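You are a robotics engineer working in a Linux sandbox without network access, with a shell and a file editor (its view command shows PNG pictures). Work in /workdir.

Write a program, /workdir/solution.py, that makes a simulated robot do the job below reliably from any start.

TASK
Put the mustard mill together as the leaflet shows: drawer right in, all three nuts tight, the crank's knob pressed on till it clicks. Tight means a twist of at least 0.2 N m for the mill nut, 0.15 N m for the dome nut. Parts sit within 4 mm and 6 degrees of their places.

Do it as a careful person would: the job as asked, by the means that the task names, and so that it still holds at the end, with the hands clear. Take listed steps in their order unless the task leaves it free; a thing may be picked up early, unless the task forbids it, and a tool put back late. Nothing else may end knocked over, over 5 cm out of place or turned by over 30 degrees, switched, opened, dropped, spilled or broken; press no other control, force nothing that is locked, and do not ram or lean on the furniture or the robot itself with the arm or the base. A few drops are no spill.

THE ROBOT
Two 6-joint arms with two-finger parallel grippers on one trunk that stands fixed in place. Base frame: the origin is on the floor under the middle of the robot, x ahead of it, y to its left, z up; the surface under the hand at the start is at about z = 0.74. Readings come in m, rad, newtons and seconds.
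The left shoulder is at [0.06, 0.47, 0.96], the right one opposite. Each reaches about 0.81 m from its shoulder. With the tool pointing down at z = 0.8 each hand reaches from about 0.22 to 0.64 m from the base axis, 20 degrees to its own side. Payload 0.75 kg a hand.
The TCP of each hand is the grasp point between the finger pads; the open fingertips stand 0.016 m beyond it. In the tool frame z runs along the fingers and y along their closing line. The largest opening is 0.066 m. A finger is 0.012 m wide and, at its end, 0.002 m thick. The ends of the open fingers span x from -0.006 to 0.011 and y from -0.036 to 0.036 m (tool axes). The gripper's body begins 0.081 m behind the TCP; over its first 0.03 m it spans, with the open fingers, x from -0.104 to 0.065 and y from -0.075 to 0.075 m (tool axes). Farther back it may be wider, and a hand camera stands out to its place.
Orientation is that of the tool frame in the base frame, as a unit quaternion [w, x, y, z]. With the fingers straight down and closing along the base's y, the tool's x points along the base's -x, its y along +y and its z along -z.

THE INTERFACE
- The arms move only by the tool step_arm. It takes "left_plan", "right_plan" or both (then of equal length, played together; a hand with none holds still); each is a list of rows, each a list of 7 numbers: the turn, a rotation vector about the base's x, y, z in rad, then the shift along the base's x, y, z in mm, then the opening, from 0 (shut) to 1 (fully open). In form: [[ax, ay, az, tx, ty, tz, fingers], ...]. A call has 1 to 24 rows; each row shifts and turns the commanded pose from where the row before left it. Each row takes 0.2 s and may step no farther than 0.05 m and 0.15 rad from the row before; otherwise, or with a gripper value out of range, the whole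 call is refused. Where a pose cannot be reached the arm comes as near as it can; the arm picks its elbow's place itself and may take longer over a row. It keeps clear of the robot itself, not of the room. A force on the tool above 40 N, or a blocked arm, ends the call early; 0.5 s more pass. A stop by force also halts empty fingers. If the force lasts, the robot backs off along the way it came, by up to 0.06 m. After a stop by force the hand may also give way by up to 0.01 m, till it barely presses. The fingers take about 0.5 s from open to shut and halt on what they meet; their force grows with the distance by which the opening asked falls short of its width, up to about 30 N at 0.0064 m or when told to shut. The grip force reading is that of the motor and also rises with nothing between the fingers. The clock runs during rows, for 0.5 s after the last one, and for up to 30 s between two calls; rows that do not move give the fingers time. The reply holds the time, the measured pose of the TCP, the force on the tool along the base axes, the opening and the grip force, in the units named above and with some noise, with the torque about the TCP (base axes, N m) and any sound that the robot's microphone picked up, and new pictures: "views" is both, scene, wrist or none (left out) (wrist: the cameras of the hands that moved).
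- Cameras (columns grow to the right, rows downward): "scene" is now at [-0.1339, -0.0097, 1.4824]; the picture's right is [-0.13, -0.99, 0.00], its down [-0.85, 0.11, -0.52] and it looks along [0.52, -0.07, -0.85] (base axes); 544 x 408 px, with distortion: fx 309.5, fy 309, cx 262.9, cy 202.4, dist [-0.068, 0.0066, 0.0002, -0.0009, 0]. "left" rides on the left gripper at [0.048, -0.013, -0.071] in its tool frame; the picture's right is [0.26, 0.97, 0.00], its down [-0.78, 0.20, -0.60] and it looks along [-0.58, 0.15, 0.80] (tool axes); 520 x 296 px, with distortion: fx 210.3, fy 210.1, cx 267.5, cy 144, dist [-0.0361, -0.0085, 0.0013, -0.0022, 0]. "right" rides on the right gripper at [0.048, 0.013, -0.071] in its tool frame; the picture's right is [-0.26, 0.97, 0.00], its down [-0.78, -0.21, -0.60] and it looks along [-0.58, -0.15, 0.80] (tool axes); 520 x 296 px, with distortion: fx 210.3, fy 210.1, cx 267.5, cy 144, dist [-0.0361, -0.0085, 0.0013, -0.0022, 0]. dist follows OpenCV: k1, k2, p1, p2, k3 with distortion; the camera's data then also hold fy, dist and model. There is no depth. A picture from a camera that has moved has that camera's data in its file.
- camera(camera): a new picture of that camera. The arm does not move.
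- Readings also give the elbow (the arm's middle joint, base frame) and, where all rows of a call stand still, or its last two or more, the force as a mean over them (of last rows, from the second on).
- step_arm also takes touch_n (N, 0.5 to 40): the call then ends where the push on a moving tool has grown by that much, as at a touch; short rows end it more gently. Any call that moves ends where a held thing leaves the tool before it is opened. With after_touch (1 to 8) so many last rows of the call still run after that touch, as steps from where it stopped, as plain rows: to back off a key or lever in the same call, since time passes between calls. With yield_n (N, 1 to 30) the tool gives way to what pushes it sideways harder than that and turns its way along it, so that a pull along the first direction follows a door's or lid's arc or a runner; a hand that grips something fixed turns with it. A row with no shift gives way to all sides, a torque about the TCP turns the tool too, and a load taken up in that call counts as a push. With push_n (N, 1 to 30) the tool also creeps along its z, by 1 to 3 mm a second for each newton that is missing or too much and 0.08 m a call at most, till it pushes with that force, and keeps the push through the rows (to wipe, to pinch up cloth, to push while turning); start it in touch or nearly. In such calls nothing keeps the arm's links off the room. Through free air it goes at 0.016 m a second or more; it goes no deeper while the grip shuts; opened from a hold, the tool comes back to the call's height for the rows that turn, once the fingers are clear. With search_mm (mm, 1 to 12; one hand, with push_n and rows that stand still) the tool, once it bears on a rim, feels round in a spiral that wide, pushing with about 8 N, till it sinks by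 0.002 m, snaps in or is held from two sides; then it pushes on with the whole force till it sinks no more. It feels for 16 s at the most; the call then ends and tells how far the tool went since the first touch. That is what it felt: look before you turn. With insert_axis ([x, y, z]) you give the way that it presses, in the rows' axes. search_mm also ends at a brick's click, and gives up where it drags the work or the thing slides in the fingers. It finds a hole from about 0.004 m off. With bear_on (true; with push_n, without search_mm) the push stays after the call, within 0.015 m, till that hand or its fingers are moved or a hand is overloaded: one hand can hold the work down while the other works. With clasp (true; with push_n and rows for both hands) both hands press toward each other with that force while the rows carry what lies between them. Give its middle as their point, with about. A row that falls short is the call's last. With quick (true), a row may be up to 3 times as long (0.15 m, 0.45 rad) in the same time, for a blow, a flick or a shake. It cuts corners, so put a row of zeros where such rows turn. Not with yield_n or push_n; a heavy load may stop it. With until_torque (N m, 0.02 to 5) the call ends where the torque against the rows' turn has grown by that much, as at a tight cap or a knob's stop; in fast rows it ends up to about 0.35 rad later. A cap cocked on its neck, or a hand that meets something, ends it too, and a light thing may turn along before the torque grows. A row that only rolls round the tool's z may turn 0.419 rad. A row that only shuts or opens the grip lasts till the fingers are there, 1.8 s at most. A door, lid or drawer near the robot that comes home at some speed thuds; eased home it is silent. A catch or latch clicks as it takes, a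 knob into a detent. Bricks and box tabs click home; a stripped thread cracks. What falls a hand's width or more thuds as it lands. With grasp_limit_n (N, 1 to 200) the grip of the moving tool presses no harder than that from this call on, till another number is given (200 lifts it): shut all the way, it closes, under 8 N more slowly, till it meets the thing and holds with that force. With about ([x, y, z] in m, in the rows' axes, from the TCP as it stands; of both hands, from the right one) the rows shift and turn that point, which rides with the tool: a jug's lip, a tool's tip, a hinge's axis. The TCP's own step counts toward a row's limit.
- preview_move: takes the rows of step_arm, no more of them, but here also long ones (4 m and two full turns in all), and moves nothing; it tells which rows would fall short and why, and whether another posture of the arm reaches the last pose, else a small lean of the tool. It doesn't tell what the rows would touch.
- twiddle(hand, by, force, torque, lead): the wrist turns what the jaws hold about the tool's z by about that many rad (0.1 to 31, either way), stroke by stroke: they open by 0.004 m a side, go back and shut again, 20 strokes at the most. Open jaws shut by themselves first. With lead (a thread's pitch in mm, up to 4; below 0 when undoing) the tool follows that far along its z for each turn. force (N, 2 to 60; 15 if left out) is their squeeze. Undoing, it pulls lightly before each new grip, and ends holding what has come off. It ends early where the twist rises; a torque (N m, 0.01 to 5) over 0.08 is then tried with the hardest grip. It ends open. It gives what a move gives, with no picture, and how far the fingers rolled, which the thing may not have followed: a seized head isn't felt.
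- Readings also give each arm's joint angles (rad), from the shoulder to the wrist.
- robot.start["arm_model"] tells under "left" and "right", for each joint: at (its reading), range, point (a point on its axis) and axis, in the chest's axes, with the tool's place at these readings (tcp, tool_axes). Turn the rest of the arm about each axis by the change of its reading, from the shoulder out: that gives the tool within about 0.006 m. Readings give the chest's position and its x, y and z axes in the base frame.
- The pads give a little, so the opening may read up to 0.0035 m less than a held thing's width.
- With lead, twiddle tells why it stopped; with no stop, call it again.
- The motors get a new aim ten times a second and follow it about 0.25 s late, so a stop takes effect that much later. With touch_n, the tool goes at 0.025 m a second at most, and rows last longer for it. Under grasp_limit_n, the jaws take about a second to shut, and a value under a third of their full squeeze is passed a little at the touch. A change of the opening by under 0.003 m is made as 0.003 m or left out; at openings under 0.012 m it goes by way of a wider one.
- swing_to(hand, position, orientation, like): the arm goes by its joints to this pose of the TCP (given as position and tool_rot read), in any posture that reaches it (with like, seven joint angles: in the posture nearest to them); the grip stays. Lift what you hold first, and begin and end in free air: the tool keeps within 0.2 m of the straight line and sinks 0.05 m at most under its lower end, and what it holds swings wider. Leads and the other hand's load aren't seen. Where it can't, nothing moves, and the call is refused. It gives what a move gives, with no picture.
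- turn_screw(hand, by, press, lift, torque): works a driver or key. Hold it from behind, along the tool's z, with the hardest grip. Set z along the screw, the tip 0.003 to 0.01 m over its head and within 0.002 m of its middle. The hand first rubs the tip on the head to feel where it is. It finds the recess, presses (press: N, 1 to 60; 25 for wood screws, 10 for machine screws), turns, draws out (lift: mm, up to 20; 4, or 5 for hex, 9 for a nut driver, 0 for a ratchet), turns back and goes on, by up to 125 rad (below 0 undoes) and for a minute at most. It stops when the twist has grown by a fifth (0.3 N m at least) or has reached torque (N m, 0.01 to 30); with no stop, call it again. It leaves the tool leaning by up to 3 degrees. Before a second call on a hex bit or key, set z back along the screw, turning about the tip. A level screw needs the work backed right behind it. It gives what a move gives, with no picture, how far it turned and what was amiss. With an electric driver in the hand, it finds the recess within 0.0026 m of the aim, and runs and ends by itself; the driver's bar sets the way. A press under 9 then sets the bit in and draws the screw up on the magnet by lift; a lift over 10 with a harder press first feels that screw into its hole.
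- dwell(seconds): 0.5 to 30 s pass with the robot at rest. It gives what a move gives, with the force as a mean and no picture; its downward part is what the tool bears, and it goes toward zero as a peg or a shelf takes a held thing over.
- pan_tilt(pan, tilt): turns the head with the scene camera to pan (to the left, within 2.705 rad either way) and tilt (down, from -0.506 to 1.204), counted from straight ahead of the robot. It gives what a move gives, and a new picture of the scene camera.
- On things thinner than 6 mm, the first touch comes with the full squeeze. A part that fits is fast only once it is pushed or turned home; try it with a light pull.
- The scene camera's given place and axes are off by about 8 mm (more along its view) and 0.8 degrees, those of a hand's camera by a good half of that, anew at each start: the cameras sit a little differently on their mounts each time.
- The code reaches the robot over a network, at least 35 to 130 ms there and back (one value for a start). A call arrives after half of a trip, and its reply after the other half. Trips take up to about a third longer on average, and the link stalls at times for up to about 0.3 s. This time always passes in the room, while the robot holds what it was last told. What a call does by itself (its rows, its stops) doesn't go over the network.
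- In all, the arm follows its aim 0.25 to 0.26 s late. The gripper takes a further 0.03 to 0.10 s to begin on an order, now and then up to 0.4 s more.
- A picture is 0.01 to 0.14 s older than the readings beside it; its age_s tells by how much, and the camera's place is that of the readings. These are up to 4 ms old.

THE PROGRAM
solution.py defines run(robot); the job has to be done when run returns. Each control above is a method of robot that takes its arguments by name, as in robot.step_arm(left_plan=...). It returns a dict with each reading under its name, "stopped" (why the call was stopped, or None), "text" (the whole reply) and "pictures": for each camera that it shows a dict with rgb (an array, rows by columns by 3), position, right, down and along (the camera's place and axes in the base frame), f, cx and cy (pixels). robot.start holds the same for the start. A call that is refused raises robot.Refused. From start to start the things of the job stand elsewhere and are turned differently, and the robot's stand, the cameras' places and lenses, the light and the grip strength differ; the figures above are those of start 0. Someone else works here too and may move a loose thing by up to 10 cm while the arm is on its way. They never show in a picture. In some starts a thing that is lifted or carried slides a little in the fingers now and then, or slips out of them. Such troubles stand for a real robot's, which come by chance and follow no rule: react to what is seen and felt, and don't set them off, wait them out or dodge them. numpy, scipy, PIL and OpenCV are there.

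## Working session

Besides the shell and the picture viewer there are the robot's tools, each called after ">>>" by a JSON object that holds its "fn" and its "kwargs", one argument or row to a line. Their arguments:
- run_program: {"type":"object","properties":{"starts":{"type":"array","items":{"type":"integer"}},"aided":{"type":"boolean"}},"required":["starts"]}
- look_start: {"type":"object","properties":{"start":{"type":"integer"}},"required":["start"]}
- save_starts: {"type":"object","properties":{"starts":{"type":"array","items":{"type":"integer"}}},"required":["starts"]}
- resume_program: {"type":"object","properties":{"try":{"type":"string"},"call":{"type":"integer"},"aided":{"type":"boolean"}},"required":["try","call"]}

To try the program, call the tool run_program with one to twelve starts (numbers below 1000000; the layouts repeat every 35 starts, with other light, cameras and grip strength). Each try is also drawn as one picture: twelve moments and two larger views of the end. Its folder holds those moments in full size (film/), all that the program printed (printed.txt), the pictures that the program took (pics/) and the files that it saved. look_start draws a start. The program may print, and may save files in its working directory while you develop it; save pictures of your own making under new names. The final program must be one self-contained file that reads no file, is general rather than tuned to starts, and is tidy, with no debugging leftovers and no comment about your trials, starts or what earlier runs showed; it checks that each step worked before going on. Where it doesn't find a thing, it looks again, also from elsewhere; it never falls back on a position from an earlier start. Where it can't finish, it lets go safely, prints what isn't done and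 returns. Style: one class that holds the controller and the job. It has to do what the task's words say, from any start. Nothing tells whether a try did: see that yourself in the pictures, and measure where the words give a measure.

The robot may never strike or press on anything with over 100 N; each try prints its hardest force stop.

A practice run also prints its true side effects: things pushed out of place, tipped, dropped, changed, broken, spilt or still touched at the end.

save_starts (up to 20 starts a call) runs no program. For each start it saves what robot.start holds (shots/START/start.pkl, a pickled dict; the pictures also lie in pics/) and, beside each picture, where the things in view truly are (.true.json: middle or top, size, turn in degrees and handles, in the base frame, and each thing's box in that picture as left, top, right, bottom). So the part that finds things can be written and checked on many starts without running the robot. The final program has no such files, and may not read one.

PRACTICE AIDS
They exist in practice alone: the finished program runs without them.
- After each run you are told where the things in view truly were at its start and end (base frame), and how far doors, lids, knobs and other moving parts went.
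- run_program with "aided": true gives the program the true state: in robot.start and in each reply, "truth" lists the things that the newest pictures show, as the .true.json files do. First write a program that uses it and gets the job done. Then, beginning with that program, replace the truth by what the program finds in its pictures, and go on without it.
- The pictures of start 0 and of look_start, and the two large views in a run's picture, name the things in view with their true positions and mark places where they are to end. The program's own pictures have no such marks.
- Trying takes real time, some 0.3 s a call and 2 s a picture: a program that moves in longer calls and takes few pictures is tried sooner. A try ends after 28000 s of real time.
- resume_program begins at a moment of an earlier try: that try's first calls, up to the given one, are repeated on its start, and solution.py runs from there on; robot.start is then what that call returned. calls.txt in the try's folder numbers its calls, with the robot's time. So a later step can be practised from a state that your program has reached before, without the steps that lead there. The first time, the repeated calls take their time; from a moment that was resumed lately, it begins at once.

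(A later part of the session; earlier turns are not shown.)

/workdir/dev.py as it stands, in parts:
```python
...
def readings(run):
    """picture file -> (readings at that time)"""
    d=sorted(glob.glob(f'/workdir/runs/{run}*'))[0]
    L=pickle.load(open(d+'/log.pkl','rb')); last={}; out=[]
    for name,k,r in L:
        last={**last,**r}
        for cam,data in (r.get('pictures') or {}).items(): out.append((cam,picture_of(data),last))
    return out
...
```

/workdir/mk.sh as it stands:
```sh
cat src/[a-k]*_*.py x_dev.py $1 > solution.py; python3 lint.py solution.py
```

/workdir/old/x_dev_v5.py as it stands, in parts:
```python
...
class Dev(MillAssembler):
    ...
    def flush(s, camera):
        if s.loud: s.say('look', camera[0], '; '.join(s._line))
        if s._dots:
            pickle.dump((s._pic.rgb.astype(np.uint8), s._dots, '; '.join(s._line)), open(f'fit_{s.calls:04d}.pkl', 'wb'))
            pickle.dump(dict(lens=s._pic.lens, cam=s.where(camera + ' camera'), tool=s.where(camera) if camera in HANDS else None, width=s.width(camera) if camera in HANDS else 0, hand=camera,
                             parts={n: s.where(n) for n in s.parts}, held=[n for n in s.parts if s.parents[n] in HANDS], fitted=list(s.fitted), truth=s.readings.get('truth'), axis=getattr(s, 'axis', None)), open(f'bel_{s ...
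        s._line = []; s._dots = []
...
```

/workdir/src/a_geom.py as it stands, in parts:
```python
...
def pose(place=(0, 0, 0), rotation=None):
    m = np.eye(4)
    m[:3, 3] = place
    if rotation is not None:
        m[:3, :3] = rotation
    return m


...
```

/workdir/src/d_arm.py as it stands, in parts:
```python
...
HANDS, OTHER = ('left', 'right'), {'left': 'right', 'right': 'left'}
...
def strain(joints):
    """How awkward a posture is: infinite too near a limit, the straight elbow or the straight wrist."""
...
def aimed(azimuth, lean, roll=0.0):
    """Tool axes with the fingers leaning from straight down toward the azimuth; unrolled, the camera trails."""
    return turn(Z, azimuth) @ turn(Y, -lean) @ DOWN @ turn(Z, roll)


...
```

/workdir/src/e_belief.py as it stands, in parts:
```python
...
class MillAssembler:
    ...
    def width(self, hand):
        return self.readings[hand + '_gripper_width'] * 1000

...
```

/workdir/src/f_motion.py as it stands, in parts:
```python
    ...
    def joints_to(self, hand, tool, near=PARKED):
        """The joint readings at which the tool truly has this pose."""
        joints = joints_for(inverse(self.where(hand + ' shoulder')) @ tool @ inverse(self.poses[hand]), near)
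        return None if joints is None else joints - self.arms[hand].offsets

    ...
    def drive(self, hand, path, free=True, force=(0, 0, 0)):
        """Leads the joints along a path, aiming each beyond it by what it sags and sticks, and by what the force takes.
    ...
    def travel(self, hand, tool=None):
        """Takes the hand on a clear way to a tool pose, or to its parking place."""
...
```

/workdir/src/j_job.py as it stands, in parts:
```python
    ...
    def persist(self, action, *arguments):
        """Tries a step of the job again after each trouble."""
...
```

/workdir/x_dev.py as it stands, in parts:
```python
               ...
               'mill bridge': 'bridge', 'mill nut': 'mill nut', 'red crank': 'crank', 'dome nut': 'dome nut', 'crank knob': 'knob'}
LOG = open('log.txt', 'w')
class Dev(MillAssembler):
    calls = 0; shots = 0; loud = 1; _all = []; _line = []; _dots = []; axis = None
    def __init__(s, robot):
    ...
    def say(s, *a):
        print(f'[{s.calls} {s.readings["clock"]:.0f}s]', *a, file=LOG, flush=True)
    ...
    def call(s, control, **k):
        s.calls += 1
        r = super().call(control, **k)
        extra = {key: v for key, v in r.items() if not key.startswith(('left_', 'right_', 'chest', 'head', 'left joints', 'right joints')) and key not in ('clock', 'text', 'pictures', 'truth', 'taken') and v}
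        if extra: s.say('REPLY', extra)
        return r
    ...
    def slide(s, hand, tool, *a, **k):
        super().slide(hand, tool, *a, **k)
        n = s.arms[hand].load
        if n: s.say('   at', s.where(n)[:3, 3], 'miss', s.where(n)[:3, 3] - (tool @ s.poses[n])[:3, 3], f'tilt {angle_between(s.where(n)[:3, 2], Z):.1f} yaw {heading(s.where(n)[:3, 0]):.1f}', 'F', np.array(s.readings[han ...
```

```bash
cd /workdir && cat fits.py; cat zo.py | head -20; awk '/PLAN crank right mill/{f=1} f' runs/041_start47/log.txt | grep -v "stops so far': '1, the hardest at 41 N'}$" | sed -n '18,52p' | sed 's/  */ /g; s/\[ /[/g' | cut -c1-175; sed -i "s/'truth', 'taken') and v}/'truth', 'taken', 'stops so far') and v}/" x_dev.py
```

```text
# usage: fits.py run n1 n2 ... [-s scale] [-c cols] [-z x0,y0,x1,y1]
exec(open('/workdir/dev.py').read())
a=sys.argv[1:]; opt={'-s':'1.3','-c':'2','-z':None}
for k in opt:
    if k in a: i=a.index(k); opt[k]=a[i+1]; del a[i:i+2]
raw='-r' in a
if raw: a.remove('-r')
d=sorted(glob.glob(f'/workdir/runs/{a[0]}*'))[0]; ims=[]
for n in a[1:]:
    if ':' in n: r,n=n.split(':'); d=sorted(glob.glob(f'/workdir/runs/{r}*'))[0]
    D=pickle.load(open(f'{d}/fit_{int(n):04d}.pkl','rb')); rgb,dots,label=cv2.imdecode(D['png'],1),D['dots'] or [(np.zeros((0,2)),np.zeros(0))],D['label']
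    px=np.concatenate([p for p,f in dots]); f=np.concatenate([f for p,f in dots])
    if raw: px=px[:0]
    crop=None if opt['-z'] is None else tuple(map(int,opt['-z'].split(',')))
    ims.append(draw(Picture(rgb.astype(np.float32),None,None,None),px,s=float(opt['-s']),cols=[(0,255*min(1,2*x),255*min(1,2-2*x)) for x in f],crop=crop,flip=rgb.shape[0]<300,label=n+' '+label))
sheet(ims,int(opt['-c']))
# usage: zo.py part halfsize run:call ...   zoomed crops round a believed part
import sys,pickle,glob
exec(open('/workdir/solution.py').read().replace("open('log.txt', 'w')","None"))
def load(r,n): return pickle.load(open(sorted(glob.glob(f'/workdir/runs/{r}*'))[0]+f'/fit_{int(n):04d}.pkl','rb'))
def view_of(D):
    rgb=cv2.imdecode(D['png'],1).astype(np.float32)
    return View(Picture(rgb,cv2.GaussianBlur(np.log(rgb+40.0),(0,0),0.6),D['lens'],None),D['camera'],Shape(*D['hands']))
if __name__=='__main__' and sys.argv[0].endswith('zo.py'):
    name,h=sys.argv[1],int(sys.argv[2]); ims=[]
    for a in sys.argv[3:]:
        if ':' in a: r,a=a.split(':')
        D=load(r,a); v=view_of(D); c=project(D['lens'],apply(inverse(D['board']@v.camera)@D['parts'][name],kind_of(name).middle))
        im=cv2.getRectSubPix(v.picture.rgb.astype(np.uint8),(2*h,2*h),tuple(map(float,c)))[::-1,::-1,::-1]
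        im=cv2.resize(im,(260,260),interpolation=cv2.INTER_CUBIC); cv2.putText(im,f'{r[-7:]}:{a}',(3,12),0,.4,(255,0,0)); ims.append(im)
    ims+=[0*ims[0]]*(-len(ims)%4); cv2.imwrite('/workdir/pics/m.png',np.vstack([np.hstack(ims[i:i+4]) for i in range(0,len(ims),4)]))
[1105 1878s] at [-0.9 0.5 164.1] miss [-0.9 0.5 -0.6] tilt 0.7 yaw 150.0 F [-2.6 -1.4 1.7]
[1106 1879s] at [1. 1.2 158.6] miss [1. 1.2 2.4] tilt 0.6 yaw 150.0 F [6. 5.4 6.9]
[1106 1879s] PASSED crank 9 calls 6
[1107 1880s] at [0.6 1.2 158.1] miss [0.6 1.2 1.9] tilt 0.7 yaw 150.1 F [17.4 16. 0.9]
[1108 1881s] at [0.6 1.3 158. ] miss [0.6 1.3 6.8] tilt 1.2 yaw 150.1 F [15.6 14.9 3.6]
[1111 1884s] look l left 0.94/132 0.0mm 0.0d; mill 0.75/91 0.8mm 0.2d; crank 0.82/121 3.9mm 6.8d
[1112 1884s] look r right 0.94/133 0.1mm 0.1d; mill 0.61/292 0.6mm 0.5d; board 0.98/35 0.6mm 0.3d; crank 0.70/184 0.4mm 1.5d
[1112 1884s] MOVED crank: true [-38. 18. 163.] yaw 155.0 tilt 14 | believed [-36.3 16.9 164.3] tilt 14.4 yaw 155 [7.7 1.5]
[1112 1884s] CHECKPOINT moved1112 call 1112 shots 251 cpu 195
[1112 1884s] PLAN crank left mill [0. 0. 153.2] cost 4.7 pick az -26 lean 66 place az -50 lean 52
[1116 1899s] look l left 0.95/142 0.1mm 0.0d; mill 0.77/201 1.9mm 0.1d; crank 0.62/179 3.2mm 0.4d
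[1118 1901s] look l left 0.92/142 0.1mm 0.1d; mill 0.76/239 0.3mm 0.2d; crank 0.70/173 1.1mm 0.7d
[1124 1907s] width 13.299999999999999
[1125 1908s] at [-3.7 1.5 184.7] miss [-1.5 0.5 -5.5] tilt 12.8 yaw 155.0 F [0.8 0.4 -8. ]
[1126 1908s] look l crank 0.70/144 1.1mm 0.6d; mill 0.80/124 0.3mm 0.3d
[1128 1918s] post True right az 89 lean 45 back 91
[1129 1918s] look r right 0.89/123 0.1mm 0.0d; mill 0.70/187 0.7mm 0.6d; board 0.85/18 0.7mm 0.4d; crank 0.78/105 1.2mm 0.2d
[1130 1918s] look l crank 0.74/143 0.1mm 0.3d; mill 0.74/92 2.7mm 0.7d; board! 0.97/9 0.4mm 0.2d
[1131 1920s] at [0.3 -0.6 179.7] miss [0.3 -0.6 0.5] tilt 0.5 yaw 129.6 F [0.3 -1.7 2.9]
[1132 1920s] look l crank 0.72/142 0.1mm 0.2d; mill 0.75/120 0.6mm 0.2d
[1133 1921s] at [-0.6 0.8 169.2] miss [-0.6 0.8 -1. ] tilt 0.4 yaw 130.2 F [1. -1.5 2.7]
[1134 1921s] look r right 0.92/115 0.0mm 0.0d; mill 0.71/147 0.1mm 0.3d; board 0.85/19 0.3mm 0.2d; crank 0.74/109 1.0mm 0.2d
[1135 1922s] at [-0.2 -1.3 168.5] miss [-0.2 -1.3 1.3] tilt 0.9 yaw 130.1 F [-7.7 10.2 -0.6]
[1136 1923s] at [0.5 1.6 162.1] miss [0.5 1.6 -2.6] tilt 0.2 yaw 130.0 F [3.7 -3.9 2.4]
[1137 1925s] at [-0.1 0.7 159.6] miss [-0.1 0.7 3.4] tilt 0.2 yaw 130.1 F [-5.9 9.3 2. ]
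[1140 1936s] PASSED crank 9 calls 9
[1141 1937s] at [-0.2 -1.2 160. ] miss [-0.2 -1.2 3.8] tilt 0.3 yaw 130.0 F [-10. 15.7 -0.5]
[1142 1938s] at [1.1 -1.1 158.2] miss [1.1 -1.1 7. ] tilt 0.6 yaw 130.1 F [-1.4 0.9 4.3]
[1145 1942s] look l left 0.93/119 0.1mm 0.0d; mill 0.73/159 2.9mm 0.2d; crank 0.48/168 6.7mm 9.5d
[1146 1942s] look r right 0.91/120 0.1mm 0.0d; mill 0.70/139 1.2mm 0.2d; board 0.91/20 0.3mm 0.2d; crank! 0.34/157 1.1mm 0.3d
[1146 1942s] MOVED crank: true [-102. 14. 24.] yaw 87.0 tilt 90 | believed [-26. 29.6 172.8] tilt 2.1 yaw 130 [6.3 0.2]
[1146 1942s] CHECKPOINT moved1146 call 1146 shots 260 cpu 199
[1146 1942s] CHECKPOINT crank call 1146 shots 260 cpu 199
[1146 1942s] PLAN dome nut right mill [0. 0. 170.2] cost 4.1 pick az -90 lean 15 place az 15 lean 15
[1151 1960s] look r right 0.96/146 0.2mm 0.0d; dome nut 0.90/53 2.2mm 0.5d
```

```bash
cd /workdir && python3 fits.py 041_start50 1018 1020 1028 1029 041_start47:1134 1145 -s 1.35 -r; ls runs/041_start50/ | head -5; ls runs/041_start50/pics | head -3; grep -A0 "^102[3-8]\b" runs/041_start50/calls.txt | cut -c1-220
```

```text
calls.txt
ck_bridge.pkl
ck_cone.pkl
ck_crank.pkl
ck_drawer.pkl
000_left.json
000_left.png
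000_right.json
1023 1732.3 s step_arm
1024 1733.2 s step_arm
1025 1733.9 s step_arm
1026 1734.9 s step_arm
1027 1737.2 s step_arm
1028 1737.3 s camera
```

View /workdir/pics/m.png

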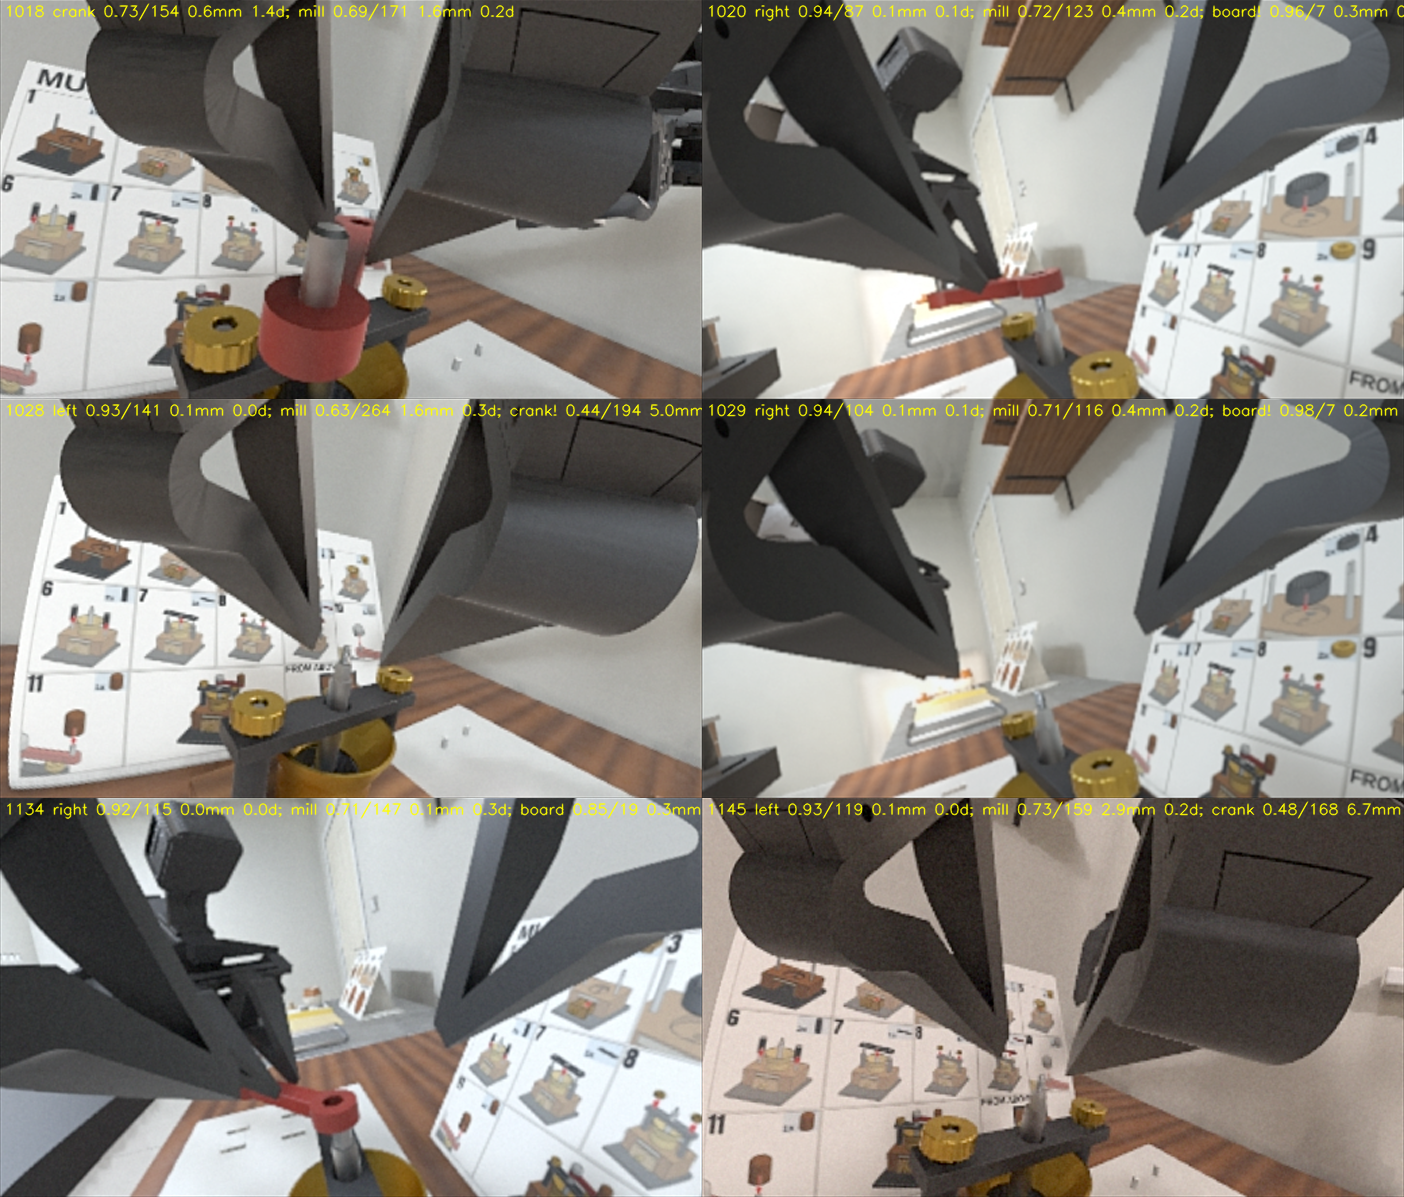

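```bash
cd /workdir && for k in 45 49 46 40; do echo "== $k"; grep -v "stops so far" runs/041_start$k/log.txt | grep -B4 -A1 "grip missed" | sed 's/  */ /g; s/\[ /[/g' | cut -c1-190; done; echo; grep -h "REPLY.*out of reach" runs/041_start*/log.txt | cut -c1-250
```

```text
== 45
[835 1419s] look l left 0.92/147 0.2mm 0.0d; mill 0.72/257 0.7mm 0.1d; mill nut 2 0.78/80 0.2mm 0.1d
[841 1429s] STROKE 1900 gap 1.41 [-10] mill nut 2: true [3. 45. 143.] yaw -9.0 tilt 0 
[843 1429s] look l left 0.93/147 0.2mm 0.1d; mill 0.62/301 0.6mm 0.4d; mill nut 2 0.74/86 0.2mm 0.1d
[845 1434s] look l left 0.94/147 0.1mm 0.1d; mill 0.75/270 0.6mm 0.3d; mill nut 2 0.78/86 0.1mm 0.1d
[852 1440s] TROUBLE the grip missed the mill nut 2 ['put_on:1870', 'secure:2030', 'secure:1851', 'tighten:1590', 'grip:1218']
[863 1462s] look r right 0.90/152 0.1mm 0.1d; mill 0.69/498 1.1mm 0.5d; board 0.95/30 0.6mm 0.3d
== 49
[996 1564s] STROKE 2630 gap 0.31 [20 23 15 -4 -12 -20 -31] stopped in row 2 (left hand): the held thing left the tool; the commanded pose is now the measured one mill nut 2: true [-5. 76. 14
[998 1565s] look l left 0.93/147 0.1mm 0.1d; mill! 0.24/289 1.9mm 0.9d; mill nut 2! 0.32/78 2.0mm 0.1d
[1000 1569s] JUMP mill 0.46
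[1000 1569s] look l left 0.94/147 0.1mm 0.1d; mill 0.61/286 10.7mm 5.0d; mill nut 2 0.75/85 0.6mm 0.1d
[1007 1578s] TROUBLE the grip missed the mill nut 2 ['put_on:1870', 'secure:2030', 'secure:1851', 'tighten:1590', 'grip:1218']
[1009 1579s] REPLY {'left hand out of reach, approached as far as the arm can': 'row 1 (row 1: the arm is stretched; short by 0.011 m and 0.017 rad)'}
== 46
[735 1255s] look r right 0.93/130 0.1mm 0.1d; mill 0.60/328 0.8mm 1.1d; board 0.90/14 0.7mm 0.2d; mill nut 1 0.66/92 0.3mm 0.1d
[742 1268s] STROKE 420 gap 6.06 [10] mill nut 1: true [-1. 55. 147.] yaw -104.0 tilt 0 
[744 1269s] look r right 0.91/146 0.1mm 0.1d; mill 0.66/594 1.8mm 0.4d; mill nut 1 0.73/97 0.2mm 0.1d
[746 1274s] look r right 0.94/124 0.1mm 0.1d; mill 0.60/356 1.2mm 0.9d; board! 0.87/11 0.3mm 0.2d; mill nut 1 0.69/91 0.4mm 0.1d
[753 1282s] TROUBLE the grip missed the mill nut 1 ['put_on:1870', 'secure:2030', 'secure:1851', 'tighten:1590', 'grip:1218']
[763 1301s] look r right 0.88/151 0.1mm 0.2d; mill 0.65/696 0.6mm 0.4d; board 0.95/36 0.5mm 0.2d
--
[1267 2251s] REPLY {'stopped': 'stopped in row 6 (right hand): the held thing left the tool; the commanded pose is now the measured one', 'stopped in row 6 (right hand)': 'the held thing lef
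[1267 2251s] STROKE 0 gap 1.61 [-19] stopped in row 6 (right hand): the held thing left the tool; the commanded pose is now the measured one dome nut: true [-3. 2. 173.] yaw 169.0 tilt 1 cra
[1269 2252s] look r right 0.89/144 0.0mm 0.1d; mill 0.63/290 1.9mm 1.1d; board 0.92/21 0.5mm 0.5d; dome nut 0.84/64 0.7mm 0.1d; crank 0.72/210 4.8mm 6.8d
[1271 2257s] look r right 0.96/123 0.1mm 0.1d; mill 0.58/387 1.5mm 0.2d; board 0.96/27 0.2mm 0.1d; dome nut 0.82/60 0.9mm 0.1d; crank 0.65/116 0.4mm 1.2d
[1278 2266s] TROUBLE the grip missed the dome nut ['put_on:1870', 'secure:2030', 'secure:1854', 'tighten:1590', 'grip:1218']
[1285 2279s] TROUBLE the right arm is out of reach ['recover:1895', 'draw_back:1503', 'slide:2039', 'slide:1194', 'follow:1180']
== 40
[1134 1893s] look r right 0.86/100 0.0mm 0.0d; mill 0.69/165 1.7mm 0.6d; dome nut 0.83/54 1.0mm 0.2d; crank 0.63/117 0.7mm 1.3d
[1140 1902s] STROKE 270 gap 5.40 [12] dome nut: true [2. 6. 180.] yaw 175.0 tilt 1 crank: true [-15. 42. 160.] yaw 115.0 tilt 13 
[1142 1903s] look r right 0.95/147 0.2mm 0.0d; mill 0.76/163 1.6mm 0.5d; board! 0.90/11 0.8mm 0.3d; dome nut 0.82/49 0.9mm 0.1d; crank 0.75/127 0.9mm 2.1d
[1144 1906s] look r right 0.97/96 0.1mm 0.0d; mill 0.70/129 1.1mm 0.8d; dome nut 0.88/54 0.5mm 0.1d; crank 0.65/110 1.1mm 1.6d
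[1151 1913s] TROUBLE the grip missed the dome nut ['put_on:1870', 'secure:2030', 'secure:1854', 'tighten:1590', 'grip:1218']
[1164 1941s] look l left 0.92/150 0.0mm 0.1d; mill 0.64/440 0.5mm 0.2d; board 0.93/26 0.7mm 0.2d

[1723 2749s] REPLY {'right hand out of reach, approached as far as the arm can': 'row 3 (row 3: joint 6 at its end (1 is at the shoulder); short by 0.009 m and 0.105 rad)'}
[1629 2543s] REPLY {'right hand out of reach, approached as far as the arm can': "row 1 (row 1: the arm can't take that pose from this posture; short by 0.01 m and 0.07 rad)"}
[1194 2082s] REPLY {'right hand out of reach, approached as far as the arm can': 'row 1 (row 1: the arm is stretched; short by 0.005 m and 0.0 rad)'}
[592 1058s] REPLY {'right hand out of reach, approached as far as the arm can': "row 8 (row 8: the arm can't take that pose from this posture; short by 0.015 m and 0.07 rad)"}
[1009 1579s] REPLY {'left hand out of reach, approached as far as the arm can': 'row 1 (row 1: the arm is stretched; short by 0.011 m and 0.017 rad)'}
[1520 2712s] REPLY {'right hand out of reach, approached as far as the arm can': "row 16 (row 16: the arm can't take that pose from this posture; short by 0.009 m and 0.052 rad)", 'stops so far': '1, the hardest at 41 N'}
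[1573 2791s] REPLY {'right hand out of reach, approached as far as the arm can': "row 10 (row 10: the arm can't take that pose from this posture; short by 0.009 m and 0.087 rad)", 'stops so far': '1, the hardest at 41 N'}
```

```bash
cd /workdir && sed -n '836,857p' runs/041_start45/calls.txt | tr '\n' ';'; echo; sed -n '745,757p' runs/041_start46/calls.txt | tr '\n' ';'; echo; sed -n '1143,1155p' runs/041_start40/calls.txt | tr '\n' ';'; echo; head -2 runs/041_start45/calls.txt; ls runs/041_start45 | grep -v "^fit_\|^ck_"; ls runs/041_start45/pics | tail -3; cat runs/041_start45/pics/$(ls runs/041_start45/pics | tail -3 | grep json | head -1) | head -c 600; for k in 38 39 40 44 45 46 47 48 49 50 55 65; do grep -h "^\[.*\] width" runs/041_start$k/log.txt | awk '{printf "%.1f ",$4}'; echo; done
```

```text
836 1420.4 s step_arm;837 1421.4 s step_arm;838 1422.1 s step_arm;839 1422.9 s step_arm;840 1424.1 s step_arm;841 1428.6 s step_arm;842 1429.4 s step_arm;843 1429.5 s camera;844 1434.0 s step_arm;845 1434.0 s camera;846 1435.0 s step_arm;847 1435.7 s step_arm;848 1436.5 s step_arm;849 1437.5 s step_arm;850 1438.4 s step_arm;851 1439.2 s step_arm;852 1440.0 s step_arm;853 1441.8 s step_arm;854 1444.2 s step_arm;855 1445.0 s swing_to;856 1448.6 s step_arm;857 1452.0 s step_arm;
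745 1273.9 s step_arm;746 1274.0 s camera;747 1276.0 s step_arm;748 1277.1 s step_arm;749 1278.1 s step_arm;750 1279.1 s step_arm;751 1280.1 s step_arm;752 1280.9 s step_arm;753 1281.6 s step_arm;754 1282.4 s swing_to;755 1283.2 s swing_to;756 1284.4 s step_arm;757 1286.8 s step_arm;
1143 1906.1 s step_arm;1144 1906.2 s camera;1145 1907.4 s step_arm;1146 1908.2 s step_arm;1147 1909.2 s step_arm;1148 1910.0 s step_arm;1149 1911.2 s step_arm;1150 1912.0 s step_arm;1151 1912.8 s step_arm;1152 1913.8 s step_arm;1153 1916.2 s step_arm;1154 1917.0 s swing_to;1155 1920.7 s step_arm;
1 0.8 s swing_to
2 4.6 s step_arm
calls.txt
film
film.png
log.txt
pics
printed.txt
solution.py
982_left.png
998_left.json
998_left.png
{"position": [0.5296, 0.111, 0.9131], "right": [0.9007, 0.3932, -0.1848], "down": [0.2015, -0.0012, 0.9795], "along": [0.3849, -0.9195, -0.0803], "f": 210.3, "cx": 267.5, "cy": 144.0, "fy": 210.1, "dist": [-0.0361, -0.0085, 0.0013, -0.0022, 0], "model": "radial", "age_s": 0.027}55.0 16.6 52.6 13.2 3.2 16.8 17.2 16.8 25.4 
13.2 13.2 13.2 16.8 53.6 13.2 2.4 16.8 16.8 16.8 25.6 24.8 24.4 25.2 24.8 13.6 25.2 24.4 24.4 24.4 
16.6 53.4 13.4 3.2 17.0 17.0 17.3 17.0 17.0 25.6 25.6 25.0 24.6 13.4 13.4 13.4 25.3 24.3 24.0 24.3 
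16.5 53.4 13.2 3.0 17.1 16.8 17.1 25.5 25.5 24.9 24.9 13.2 24.9 24.6 
53.4 16.6 53.0 13.1 3.2 16.8 16.9 16.9 25.5 25.5 24.3 24.8 13.3 13.3 24.8 24.4 
53.3 16.8 16.8 53.3 13.2 2.6 2.9 17.0 16.8 16.8 25.7 25.4 24.2 24.5 13.2 13.2 25.2 
16.7 16.3 16.8 53.0 13.3 3.1 2.4 16.8 16.8 17.2 25.5 25.5 24.8 24.1 13.4 13.3 13.3 24.7 
16.8 53.5 13.2 2.6 16.8 16.8 16.8 25.7 24.4 24.8 13.2 13.2 
16.9 17.0 53.4 13.2 2.7 16.9 16.9 17.3 25.6 25.6 24.8 24.6 13.5 25.3 25.1 
13.0 16.7 16.7 53.3 13.3 2.5 17.0 17.0 17.0 25.7 24.8 24.5 13.3 24.5 
52.8 16.8 16.8 55.4 16.8 16.8 16.8 53.1 13.2 2.3 17.2 17.2 25.4 24.8 24.4 13.5 13.5 13.5 24.8 24.8 24.8 
53.4 13.4 16.7 16.8 52.7 13.3 3.2 17.3 16.8 17.0 25.7 25.7 24.5 24.5 13.3 24.8 24.3 
```

```bash
cd /workdir && c() { grep -v "stops so far': '1, the hardest at 41 N'}$" runs/041_start$1/log.txt | grep -m1 -B$3 -A$4 "$2" | sed 's/  */ /g; s/\[ /[/g; s/; the commanded.*measured one//' | cut -c1-170; echo ==; }; c 47 "TROUBLE.*41 N" 11 0; c 55 "TROUBLE.*41 N" 11 0; c 48 "TROUBLE.*left the tool" 16 0; tail -5 runs/041_start38/log.txt | cut -c1-170; echo ==; grep "STROKE\|friction\|TROUBLE\|LEAD" runs/041_start46/log.txt | awk '/LEAD/{f=1} f' | sed 's/  */ /g; s/\[ /[/g; s/; the commanded.*measured one//; s/dome nut: true//; s/crank: true/c/' | cut -c1-150 | sed -n '1,4p;14,27p'
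```

```text
[136 296s] at [-136.4 0.6 13.4] miss [1.4 -1.1 2.3] tilt 0.4 yaw -0.6 F [-8. -12.5 21.9]
[137 297s] at [-134. 3.4 13.2] miss [-4.7 1.8 2. ] tilt 0.4 yaw -0.5 F [-17.7 -16.7 25.2]
[139 302s] at [-142.2 4.7 12.8] miss [6.1 3. 1.7] tilt 1.0 yaw 0.4 F [10.4 7.1 5.1]
[140 302s] look r drawer 0.70/116 1.0mm 0.9d
[141 304s] at [-143.9 3.9 13.8] miss [-0.6 4.5 -0.5] tilt 0.8 yaw 0.7 F [-4.5 -6.3 2.6]
[142 304s] look l left 0.91/123 0.1mm 0.1d; mill 0.76/326 0.2mm 0.1d; drawer 0.68/206 0.3mm 0.3d
[143 305s] at [-144. 3.8 13.3] miss [-3.7 4.4 -1.1] tilt 0.3 yaw 0.5 F [-7.1 -5.7 12.9]
[144 306s] at [-144.1 3.3 13. ] miss [-6.3 3.9 -1.3] tilt 0.5 yaw 0.8 F [-6.6 -0.4 14. ]
[145 308s] at [-134.2 0.8 13.2] miss [-4.9 1.4 -1.2] tilt 0.6 yaw 1.0 F [-13.8 -7.3 13.6]
[146 312s] PASSED drawer 85 calls 55
[147 314s] REPLY {'stopped': 'stopped in row 4 (right hand): the force on the tool passed its limit at 41 N (the readings are from after the stop)'}
[147 314s] TROUBLE the right arm stopped in row 4 (right hand): the force on the tool passed its limit at 41 N (the readings are from after the stop) ['put_on:1877', 'mov
==
[283 634s] at [-133.5 -0.1 11.4] miss [-4.2 -0.1 -0.8] tilt 0.2 yaw 0.3 F [-8. -6.8 2.3]
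[285 640s] at [-147.2 -0.8 11.4] miss [1.1 -0.8 -0.8] tilt 0.5 yaw 0.4 F [5.4 8. -5.2]
[286 640s] JUMP drawer 0.45
[286 640s] look r drawer 0.77/160 6.2mm 8.2d; mill 0.88/31 0.8mm 0.1d
[287 641s] at [-143.3 0.9 14.2] miss [0. 0.9 2. ] tilt 0.4 yaw 0.0 F [-6.4 -7.2 7.1]
[288 641s] look l left 0.92/121 0.1mm 0.0d; mill 0.74/363 0.2mm 0.0d; board! 0.94/9 0.1mm 0.1d; drawer 0.72/202 1.0mm 0.4d
[289 642s] at [-141.3 2.4 14.1] miss [-1. 2.4 1.9] tilt 0.5 yaw 0.2 F [-8.1 -7.7 11.1]
[290 643s] at [-140.3 2.1 13.8] miss [-2.5 2.1 1.6] tilt 0.7 yaw 0.9 F [-8.4 -5. 14.9]
[291 645s] at [-131.4 2.5 14. ] miss [-2.1 2.5 1.8] tilt 0.6 yaw 0.7 F [-10.4 -6.4 16.2]
[291 645s] PASSED drawer 85 calls 14
[292 646s] REPLY {'stopped': 'stopped in row 5 (right hand): the force on the tool passed its limit at 41 N (the readings are from after the stop)'}
[292 646s] TROUBLE the right arm stopped in row 5 (right hand): the force on the tool passed its limit at 41 N (the readings are from after the stop) ['put_on:1877', 'mov
==
[1067 1882s] at [2.6 0.3 185.2] miss [0.7 0.5 -5. ] tilt 14.7 yaw 114.5 F [1.9 -0.4 -8.4]
[1068 1882s] look l crank 0.71/151 2.6mm 1.9d; mill! 0.73/11 0.1mm 0.0d
[1071 1892s] post True right az 90 lean 60 back 91
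[1072 1892s] look r right 0.91/124 0.2mm 0.1d; mill 0.72/150 1.6mm 0.8d; crank 0.93/77 0.6mm 0.1d
[1073 1892s] look l crank 0.68/151 0.1mm 0.3d; mill 0.79/17 0.4mm 0.1d; board! 0.96/3 0.2mm 0.1d
[1074 1894s] at [0.6 2.5 178.2] miss [0.6 2.5 -1. ] tilt 1.0 yaw 129.8 F [-0.5 -1.6 1.9]
[1075 1895s] at [3.8 -0.7 182.5] miss [3.8 -0.7 3.3] tilt 1.1 yaw 130.0 F [-6.1 12.5 -0.7]
[1076 1895s] at [0.9 1.8 176.6] miss [0.9 1.8 -2.6] tilt 0.9 yaw 129.9 F [10.2 -13.2 -6. ]
[1077 1896s] at [0.9 -1.2 183.7] miss [0.9 -1.2 4.5] tilt 0.6 yaw 129.8 F [1.5 -1.2 -7.6]
[1078 1896s] look l crank 0.69/150 0.1mm 0.2d; mill 0.71/48 1.1mm 0.2d; board! 0.96/6 0.3mm 0.1d
[1079 1898s] at [1.5 1.4 172.4] miss [1.5 1.4 2.2] tilt 1.1 yaw 130.0 F [1.4 -1.4 3.4]
[1080 1898s] look r right 0.94/103 0.1mm 0.1d; mill 0.72/144 0.4mm 0.3d; crank 0.72/92 0.4mm 0.3d
[1081 1899s] at [2. 1.4 167.4] miss [2. 1.4 0.2] tilt 1.0 yaw 129.9 F [0.3 -1.7 4.1]
[1082 1900s] at [1.6 -0.7 167. ] miss [1.6 -0.7 2.3] tilt 1.0 yaw 129.9 F [-6.8 12.1 0.1]
[1083 1902s] at [2. 0.3 161. ] miss [2. 0.3 4.8] tilt 1.5 yaw 129.7 F [0.6 -1.4 4.2]
[1085 1910s] REPLY {'stopped': 'stopped in row 16 (left hand): the held thing left the tool'}
[1085 1910s] TROUBLE the left arm stopped in row 16 (left hand): the held thing left the tool ['put_on:1877', 'move:2026', 'move:1519', 'place:1495', 'pass_gate:2037', 'p
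==
[346 649s] look l left 0.96/141 0.1mm 0.1d; mill 0.67/269 1.7mm 0.1d; bridge 0.78/156 0.9mm 0.9d
[349 652s] look l left 0.94/141 0.1mm 0.1d; mill 0.69/256 0.7mm 0.1d; bridge 0.79/183 0.3mm 0.7d
[355 658s] width 25.4
[356 659s]    at [-49.  293.7  32.4] miss [-1.6  1.5 -3.6] tilt 0.7 yaw 179.0 F [  6.1  -1.6 -10.4]
[357 659s] look l bridge 0.69/136 0.8mm 1.1d; mill 0.67/220 0.8mm 0.4d
==
[1028 1757s] LEAD ('left', 70, 0) 7.7132300712312185 7
[1049 1795s] friction right 15 120 -30 0.10093901673941505
[1058 1812s] STROKE 0 gap 7.37 [2]  [-2. 3. 179.] yaw 121.0 tilt 1 c [-16. 40. 158.] yaw 112.0 tilt 16 
[1066 1829s] STROKE 150 gap 6.79 [4]  [-2. 2. 178.] yaw -27.0 tilt 0 c [-16. 39. 158.] yaw 111.0 tilt 15 
[1154 2002s] STROKE 1650 gap 2.64 [-3]  [-1. 1. 174.] yaw -74.0 tilt 1 c [-16. 37. 164.] yaw 112.0 tilt 3 
[1162 2018s] STROKE 1800 gap 2.29 [0]  [-1. 1. 174.] yaw 136.0 tilt 0 c [-16. 37. 165.] yaw 112.0 tilt 2 
[1170 2036s] STROKE 1950 gap 1.86 [3]  [-1. 2. 173.] yaw -14.0 tilt 0 c [-16. 38. 165.] yaw 112.0 tilt 1 
[1179 2054s] STROKE 2100 gap 1.48 [12]  [-3. 2. 173.] yaw -137.0 tilt 0 c [-11. 39. 166.] yaw 103.0 tilt 0 
[1188 2072s] STROKE 2250 gap 1.22 [-34] stopped in row 14 (right hand): the held thing left the tool  [-3. 3. 173.] yaw 178.0 tilt 1 c [-13. 40. 166.]
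[1194 2082s] TROUBLE the right arm fell short ['put_on:1870', 'secure:2030', 'secure:1854', 'tighten:1589', 'steer:1199', 'slide:2039', 'slide:1194']
[1236 2192s] LEAD ('left', 70, 15) 4.640424964281262 4
[1260 2237s] friction right 15 120 -30 0.08039966748441006
[1267 2251s] STROKE 0 gap 1.61 [-19] stopped in row 6 (right hand): the held thing left the tool  [-3. 2. 173.] yaw 169.0 tilt 1 c [-16. 38. 166.] yaw
[1278 2266s] TROUBLE the grip missed the dome nut ['put_on:1870', 'secure:2030', 'secure:1854', 'tighten:1590', 'grip:1218']
[1285 2279s] TROUBLE the right arm is out of reach ['recover:1895', 'draw_back:1503', 'slide:2039', 'slide:1194', 'follow:1180']
[1288 2281s] TROUBLE the right arm is out of reach ['recover:1895', 'draw_back:1503', 'slide:2039', 'slide:1194', 'follow:1180']
[1291 2284s] TROUBLE the right arm is out of reach ['recover:1895', 'draw_back:1503', 'slide:2039', 'slide:1194', 'follow:1180']
[1294 2286s] TROUBLE the right arm is out of reach ['recover:1895', 'draw_back:1503', 'slide:2039', 'slide:1194', 'follow:1180']
```

```bash
cd /workdir && python3 - <<'EOF'
s=open('x_dev.py').read()
s+='''    def drive(s, hand, path, free=True, force=(0, 0, 0)):
        arm = s.arms[hand]; q0, a0 = arm.joints.copy(), arm.aim.copy()
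        super().drive(hand, path, free, force)
        pickle.dump(dict(call=s.calls, hand=hand, q0=q0, aim0=a0, wanted=np.array(path[-1]), rows=len(path), aim=arm.aim, q=arm.joints.copy(), sides=arm.sides.copy(), free=free,
                         load=arm.load, F=s.readings[hand + '_force'], T=s.readings[hand + '_ft_torque'], width=s.width(hand)), DRV); DRV.flush()
    def set_opening(s, hand, opening):
        n = s.calls; super().set_opening(hand, opening)
        if s.calls > n + 1 or not opening and not 21.5 < s.width(hand) < 26.2: s.say('opening', opening, 'calls', s.calls - n, 'width', round(s.width(hand), 1), 'force', s.readings[hand + '_gripper_force'])
'''
s=s.replace("LOG = open('log.txt', 'w')\n","LOG = open('log.txt', 'w')\nDRV = open(LOG.name.replace('log.txt', 'drives.pkl'), 'wb')\n")
open('x_dev.py','w').write(s)
EOF
cat > f4.py <<'EOF'
def run(robot):
    s = Dev(robot); rng = np.random.default_rng(1)
    try:
        s.persist(s.find_mill)
        for hand, sg in (('left', -1), ('right', 1)):
            s.travel(OTHER[hand])
            for place, az, lean in (((0, 0, 215), 50, 45), ((0, 0, 215), 15, 20), ((0, -54, 200), 100, 45), ((-130, -200, 150), 20, 10), ((-130, 0, 150), 0, 35)):
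                T = pose(np.array(place) * (1, sg, 1), aimed(sg * az, lean))
                if strain(s.joints_to(hand, T)) > 6: continue
                s.travel(hand, T)
                for i in range(7):
                    goal = pose(rng.normal(0, 1, 3) * (1.5, 3, 6)[i % 3]) @ T
                    for _ in range(2): s.slide(hand, goal, (5, 8)[i % 2])
    except Exception: traceback.print_exc(file=sys.stdout, limit=-3)
EOF
sh mk.sh f4.py
```

```text
(no output)
```

>>> {"fn": "run_program", "kwargs": {
  "starts": [47,48,45,44],
  "aided": true
}}

```text
start 47: the program ran to its end; ended at 158 s after 111 calls; force stops 0; side effects: none; picture: runs/042_start47/film.png
truly, at the start (base frame, m): mill drawer middle [0.353, 0.047, 0.766], turned -58.0 degrees; grinding ring middle [0.335, -0.237, 0.761], turned 12.0 degrees; grinding cone middle [0.303, -0.057, 0.809], turned -73.0 degrees; brass hopper middle [0.553, 0.114, 0.773], turned 172.0 degrees; black pillar middle [0.538, -0.284, 0.777], turned 18.0 degrees; black pillar middle [0.543, -0.322, 0.777], turned 176.0 degrees; mill bridge middle [0.46, 0.173, 0.76], turned -90.0 degrees; red crank middle [0.37, 0.209, 0.767], turned 119.0 degrees; mill nut middle [0.452, -0.39, 0.755], turned 127.0 degrees; mill nut middle [0.471, -0.455, 0.755], turned 120.0 degrees; dome nut middle [0.411, -0.314, 0.757], turned -109.0 degrees; crank knob middle [0.34, -0.444, 0.761], turned -33.0 degrees; mill body middle [0.482, -0.117, 0.821], turned -90.0 degrees; mill work board middle [0.44, -0.117, 0.752], turned -90.0 degrees
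truly, at the end (base frame, m): mill drawer middle [0.353, 0.047, 0.766], turned -58.0 degrees; grinding ring middle [0.335, -0.237, 0.761], turned 12.0 degrees; grinding cone middle [0.303, -0.057, 0.809], turned -73.0 degrees; brass hopper middle [0.553, 0.114, 0.773], turned 172.0 degrees; black pillar middle [0.538, -0.284, 0.777], turned 18.0 degrees; black pillar middle [0.543, -0.322, 0.777], turned 176.0 degrees; mill bridge middle [0.46, 0.173, 0.76], turned -90.0 degrees; red crank middle [0.37, 0.209, 0.767], turned 119.0 degrees; mill nut middle [0.452, -0.39, 0.755], turned 127.0 degrees; mill nut middle [0.471, -0.455, 0.755], turned 120.0 degrees; dome nut middle [0.411, -0.314, 0.757], turned -109.0 degrees; crank knob middle [0.34, -0.444, 0.761], turned -33.0 degrees; mill work board middle [0.44, -0.117, 0.752], turned -90.0 degrees; mill body middle [0.482, -0.117, 0.821], turned -90.0 degrees; mustard mill leaflet middle [0.731, -0.149, 0.873], turned -92.0 degrees

start 48: the program ran to its end; ended at 217 s after 157 calls; force stops 0; side effects: none; picture: runs/042_start48/film.png
truly, at the start (base frame, m): mill drawer middle [0.364, 0.083, 0.766], turned -90.0 degrees; grinding ring middle [0.327, -0.148, 0.761], turned 88.0 degrees; grinding cone middle [0.487, -0.189, 0.809], turned 148.0 degrees; brass hopper middle [0.545, 0.192, 0.773], turned -102.0 degrees; black pillar middle [0.561, -0.204, 0.777], turned 44.0 degrees; black pillar middle [0.7, -0.277, 0.769], turned -80.0 degrees; mill bridge middle [0.46, 0.223, 0.76], turned -90.0 degrees; red crank middle [0.331, 0.197, 0.766], turned 16.0 degrees; mill nut middle [0.407, -0.292, 0.755], turned -168.0 degrees; mill nut middle [0.46, -0.362, 0.755], turned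 -90.0 degrees; dome nut middle [0.292, -0.339, 0.757], turned 115.0 degrees; crank knob middle [0.352, -0.384, 0.761], turned -6.0 degrees; mill body middle [0.482, -0.067, 0.821], turned -90.0 degrees; mill work board middle [0.44, -0.067, 0.752], turned -90.0 degrees; mustard mill leaflet middle [0.746, -0.009, 0.873], turned -88.0 degrees
truly, at the end (base frame, m): mill drawer middle [0.364, 0.083, 0.766], turned -90.0 degrees; grinding ring middle [0.327, -0.148, 0.761], turned 88.0 degrees; grinding cone middle [0.487, -0.189, 0.809], turned 148.0 degrees; brass hopper middle [0.545, 0.192, 0.773], turned -102.0 degrees; black pillar middle [0.561, -0.204, 0.777], turned 44.0 degrees; black pillar middle [0.7, -0.277, 0.769], turned -80.0 degrees; mill bridge middle [0.46, 0.223, 0.76], turned -90.0 degrees; red crank middle [0.331, 0.197, 0.766], turned 16.0 degrees; mill nut middle [0.407, -0.292, 0.755], turned -168.0 degrees; mill nut middle [0.46, -0.362, 0.755], turned -90.0 degrees; dome nut middle [0.292, -0.339, 0.757], turned 115.0 degrees; crank knob middle [0.352, -0.384, 0.761], turned -6.0 degrees; mill work board middle [0.44, -0.067, 0.752], turned -90.0 degrees; mill body middle [0.482, -0.067, 0.821], turned -90.0 degrees; mustard mill leaflet middle [0.746, -0.009, 0.873], turned -88.0 degrees

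start 45: the program ran to its end; ended at 167 s after 125 calls; force stops 0; side effects: none; picture: runs/042_start45/film.png
truly, at the start (base frame, m): mill drawer middle [0.414, 0.133, 0.766], turned -90.0 degrees; grinding ring middle [0.37, -0.011, 0.761], turned -110.0 degrees; grinding cone middle [0.435, -0.33, 0.809], turned 151.0 degrees; brass hopper middle [0.575, 0.148, 0.773], turned -90.0 degrees; black pillar middle [0.579, -0.213, 0.777], turned 37.0 degrees; black pillar middle [0.567, -0.274, 0.777], turned 3.0 degrees; mill bridge middle [0.51, 0.273, 0.76], turned -90.0 degrees; red crank middle [0.43, 0.24, 0.768], turned -45.0 degrees; mill nut middle [0.463, -0.232, 0.755], turned 103.0 degrees; mill nut middle [0.49, -0.328, 0.755], turned -124.0 degrees; dome nut middle [0.409, -0.231, 0.757], turned 6.0 degrees; crank knob middle [0.371, -0.338, 0.761], turned -32.0 degrees; mill work board middle [0.49, -0.017, 0.752], turned -90.0 degrees; mill body middle [0.532, -0.017, 0.821], turned -90.0 degrees
truly, at the end (base frame, m): mill drawer middle [0.414, 0.133, 0.766], turned -90.0 degrees; grinding ring middle [0.37, -0.011, 0.761], turned -110.0 degrees; grinding cone middle [0.435, -0.33, 0.809], turned 151.0 degrees; brass hopper middle [0.575, 0.148, 0.773], turned -90.0 degrees; black pillar middle [0.579, -0.213, 0.777], turned 37.0 degrees; black pillar middle [0.567, -0.274, 0.777], turned 3.0 degrees; mill bridge middle [0.51, 0.273, 0.76], turned -90.0 degrees; red crank middle [0.43, 0.24, 0.768], turned -45.0 degrees; mill nut middle [0.463, -0.232, 0.755], turned 103.0 degrees; mill nut middle [0.49, -0.328, 0.755], turned -124.0 degrees; dome nut middle [0.409, -0.231, 0.757], turned 6.0 degrees; crank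 knob middle [0.371, -0.338, 0.761], turned -32.0 degrees; mill work board middle [0.49, -0.017, 0.752], turned -90.0 degrees; mill body middle [0.532, -0.017, 0.821], turned -90.0 degrees; mustard mill leaflet middle [0.769, 0.04, 0.873], turned -89.0 degrees

start 44: the program ran to its end; ended at 174 s after 125 calls; force stops 0; side effects: none; picture: runs/042_start44/film.png
truly, at the start (base frame, m): mill drawer middle [0.386, 0.098, 0.766], turned 172.0 degrees; grinding ring middle [0.395, -0.167, 0.761], turned -90.0 degrees; grinding cone middle [0.537, -0.18, 0.809], turned 147.0 degrees; brass hopper middle [0.575, 0.148, 0.773], turned -90.0 degrees; black pillar middle [0.643, -0.243, 0.777], turned -96.0 degrees; black pillar middle [0.752, -0.271, 0.769], turned -88.0 degrees; mill bridge middle [0.51, 0.273, 0.76], turned -90.0 degrees; red crank middle [0.442, 0.247, 0.767], turned 67.0 degrees; mill nut middle [0.551, -0.275, 0.755], turned -87.0 degrees; mill nut middle [0.553, -0.318, 0.755], turned 4.0 degrees; dome nut middle [0.47, -0.242, 0.757], turned -42.0 degrees; crank knob middle [0.362, -0.313, 0.761], turned -43.0 degrees; mill work board middle [0.49, -0.017, 0.752], turned -90.0 degrees; mill body middle [0.532, -0.017, 0.821], turned -90.0 degrees
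truly, at the end (base frame, m): mill drawer middle [0.386, 0.098, 0.766], turned 172.0 degrees; grinding ring middle [0.395, -0.167, 0.761], turned -90.0 degrees; grinding cone middle [0.537, -0.18, 0.809], turned 147.0 degrees; brass hopper middle [0.575, 0.148, 0.773], turned -90.0 degrees; black pillar middle [0.643, -0.243, 0.777], turned -96.0 degrees; black pillar middle [0.752, -0.271, 0.769], turned -88.0 degrees; mill bridge middle [0.51, 0.273, 0.76], turned -90.0 degrees; red crank middle [0.442, 0.247, 0.767], turned 67.0 degrees; mill nut middle [0.551, -0.275, 0.755], turned -87.0 degrees; mill nut middle [0.553, -0.318, 0.755], turned 4.0 degrees; dome nut middle [0.47, -0.242, 0.757], turned -42.0 degrees; crank knob middle [0.362, -0.313, 0.761], turned -43.0 degrees; mill work board middle [0.49, -0.017, 0.752], turned -90.0 degrees; mill body middle [0.532, -0.017, 0.821], turned -90.0 degrees; mustard mill leaflet middle [0.806, 0.023, 0.873], turned -81.0 degrees
```

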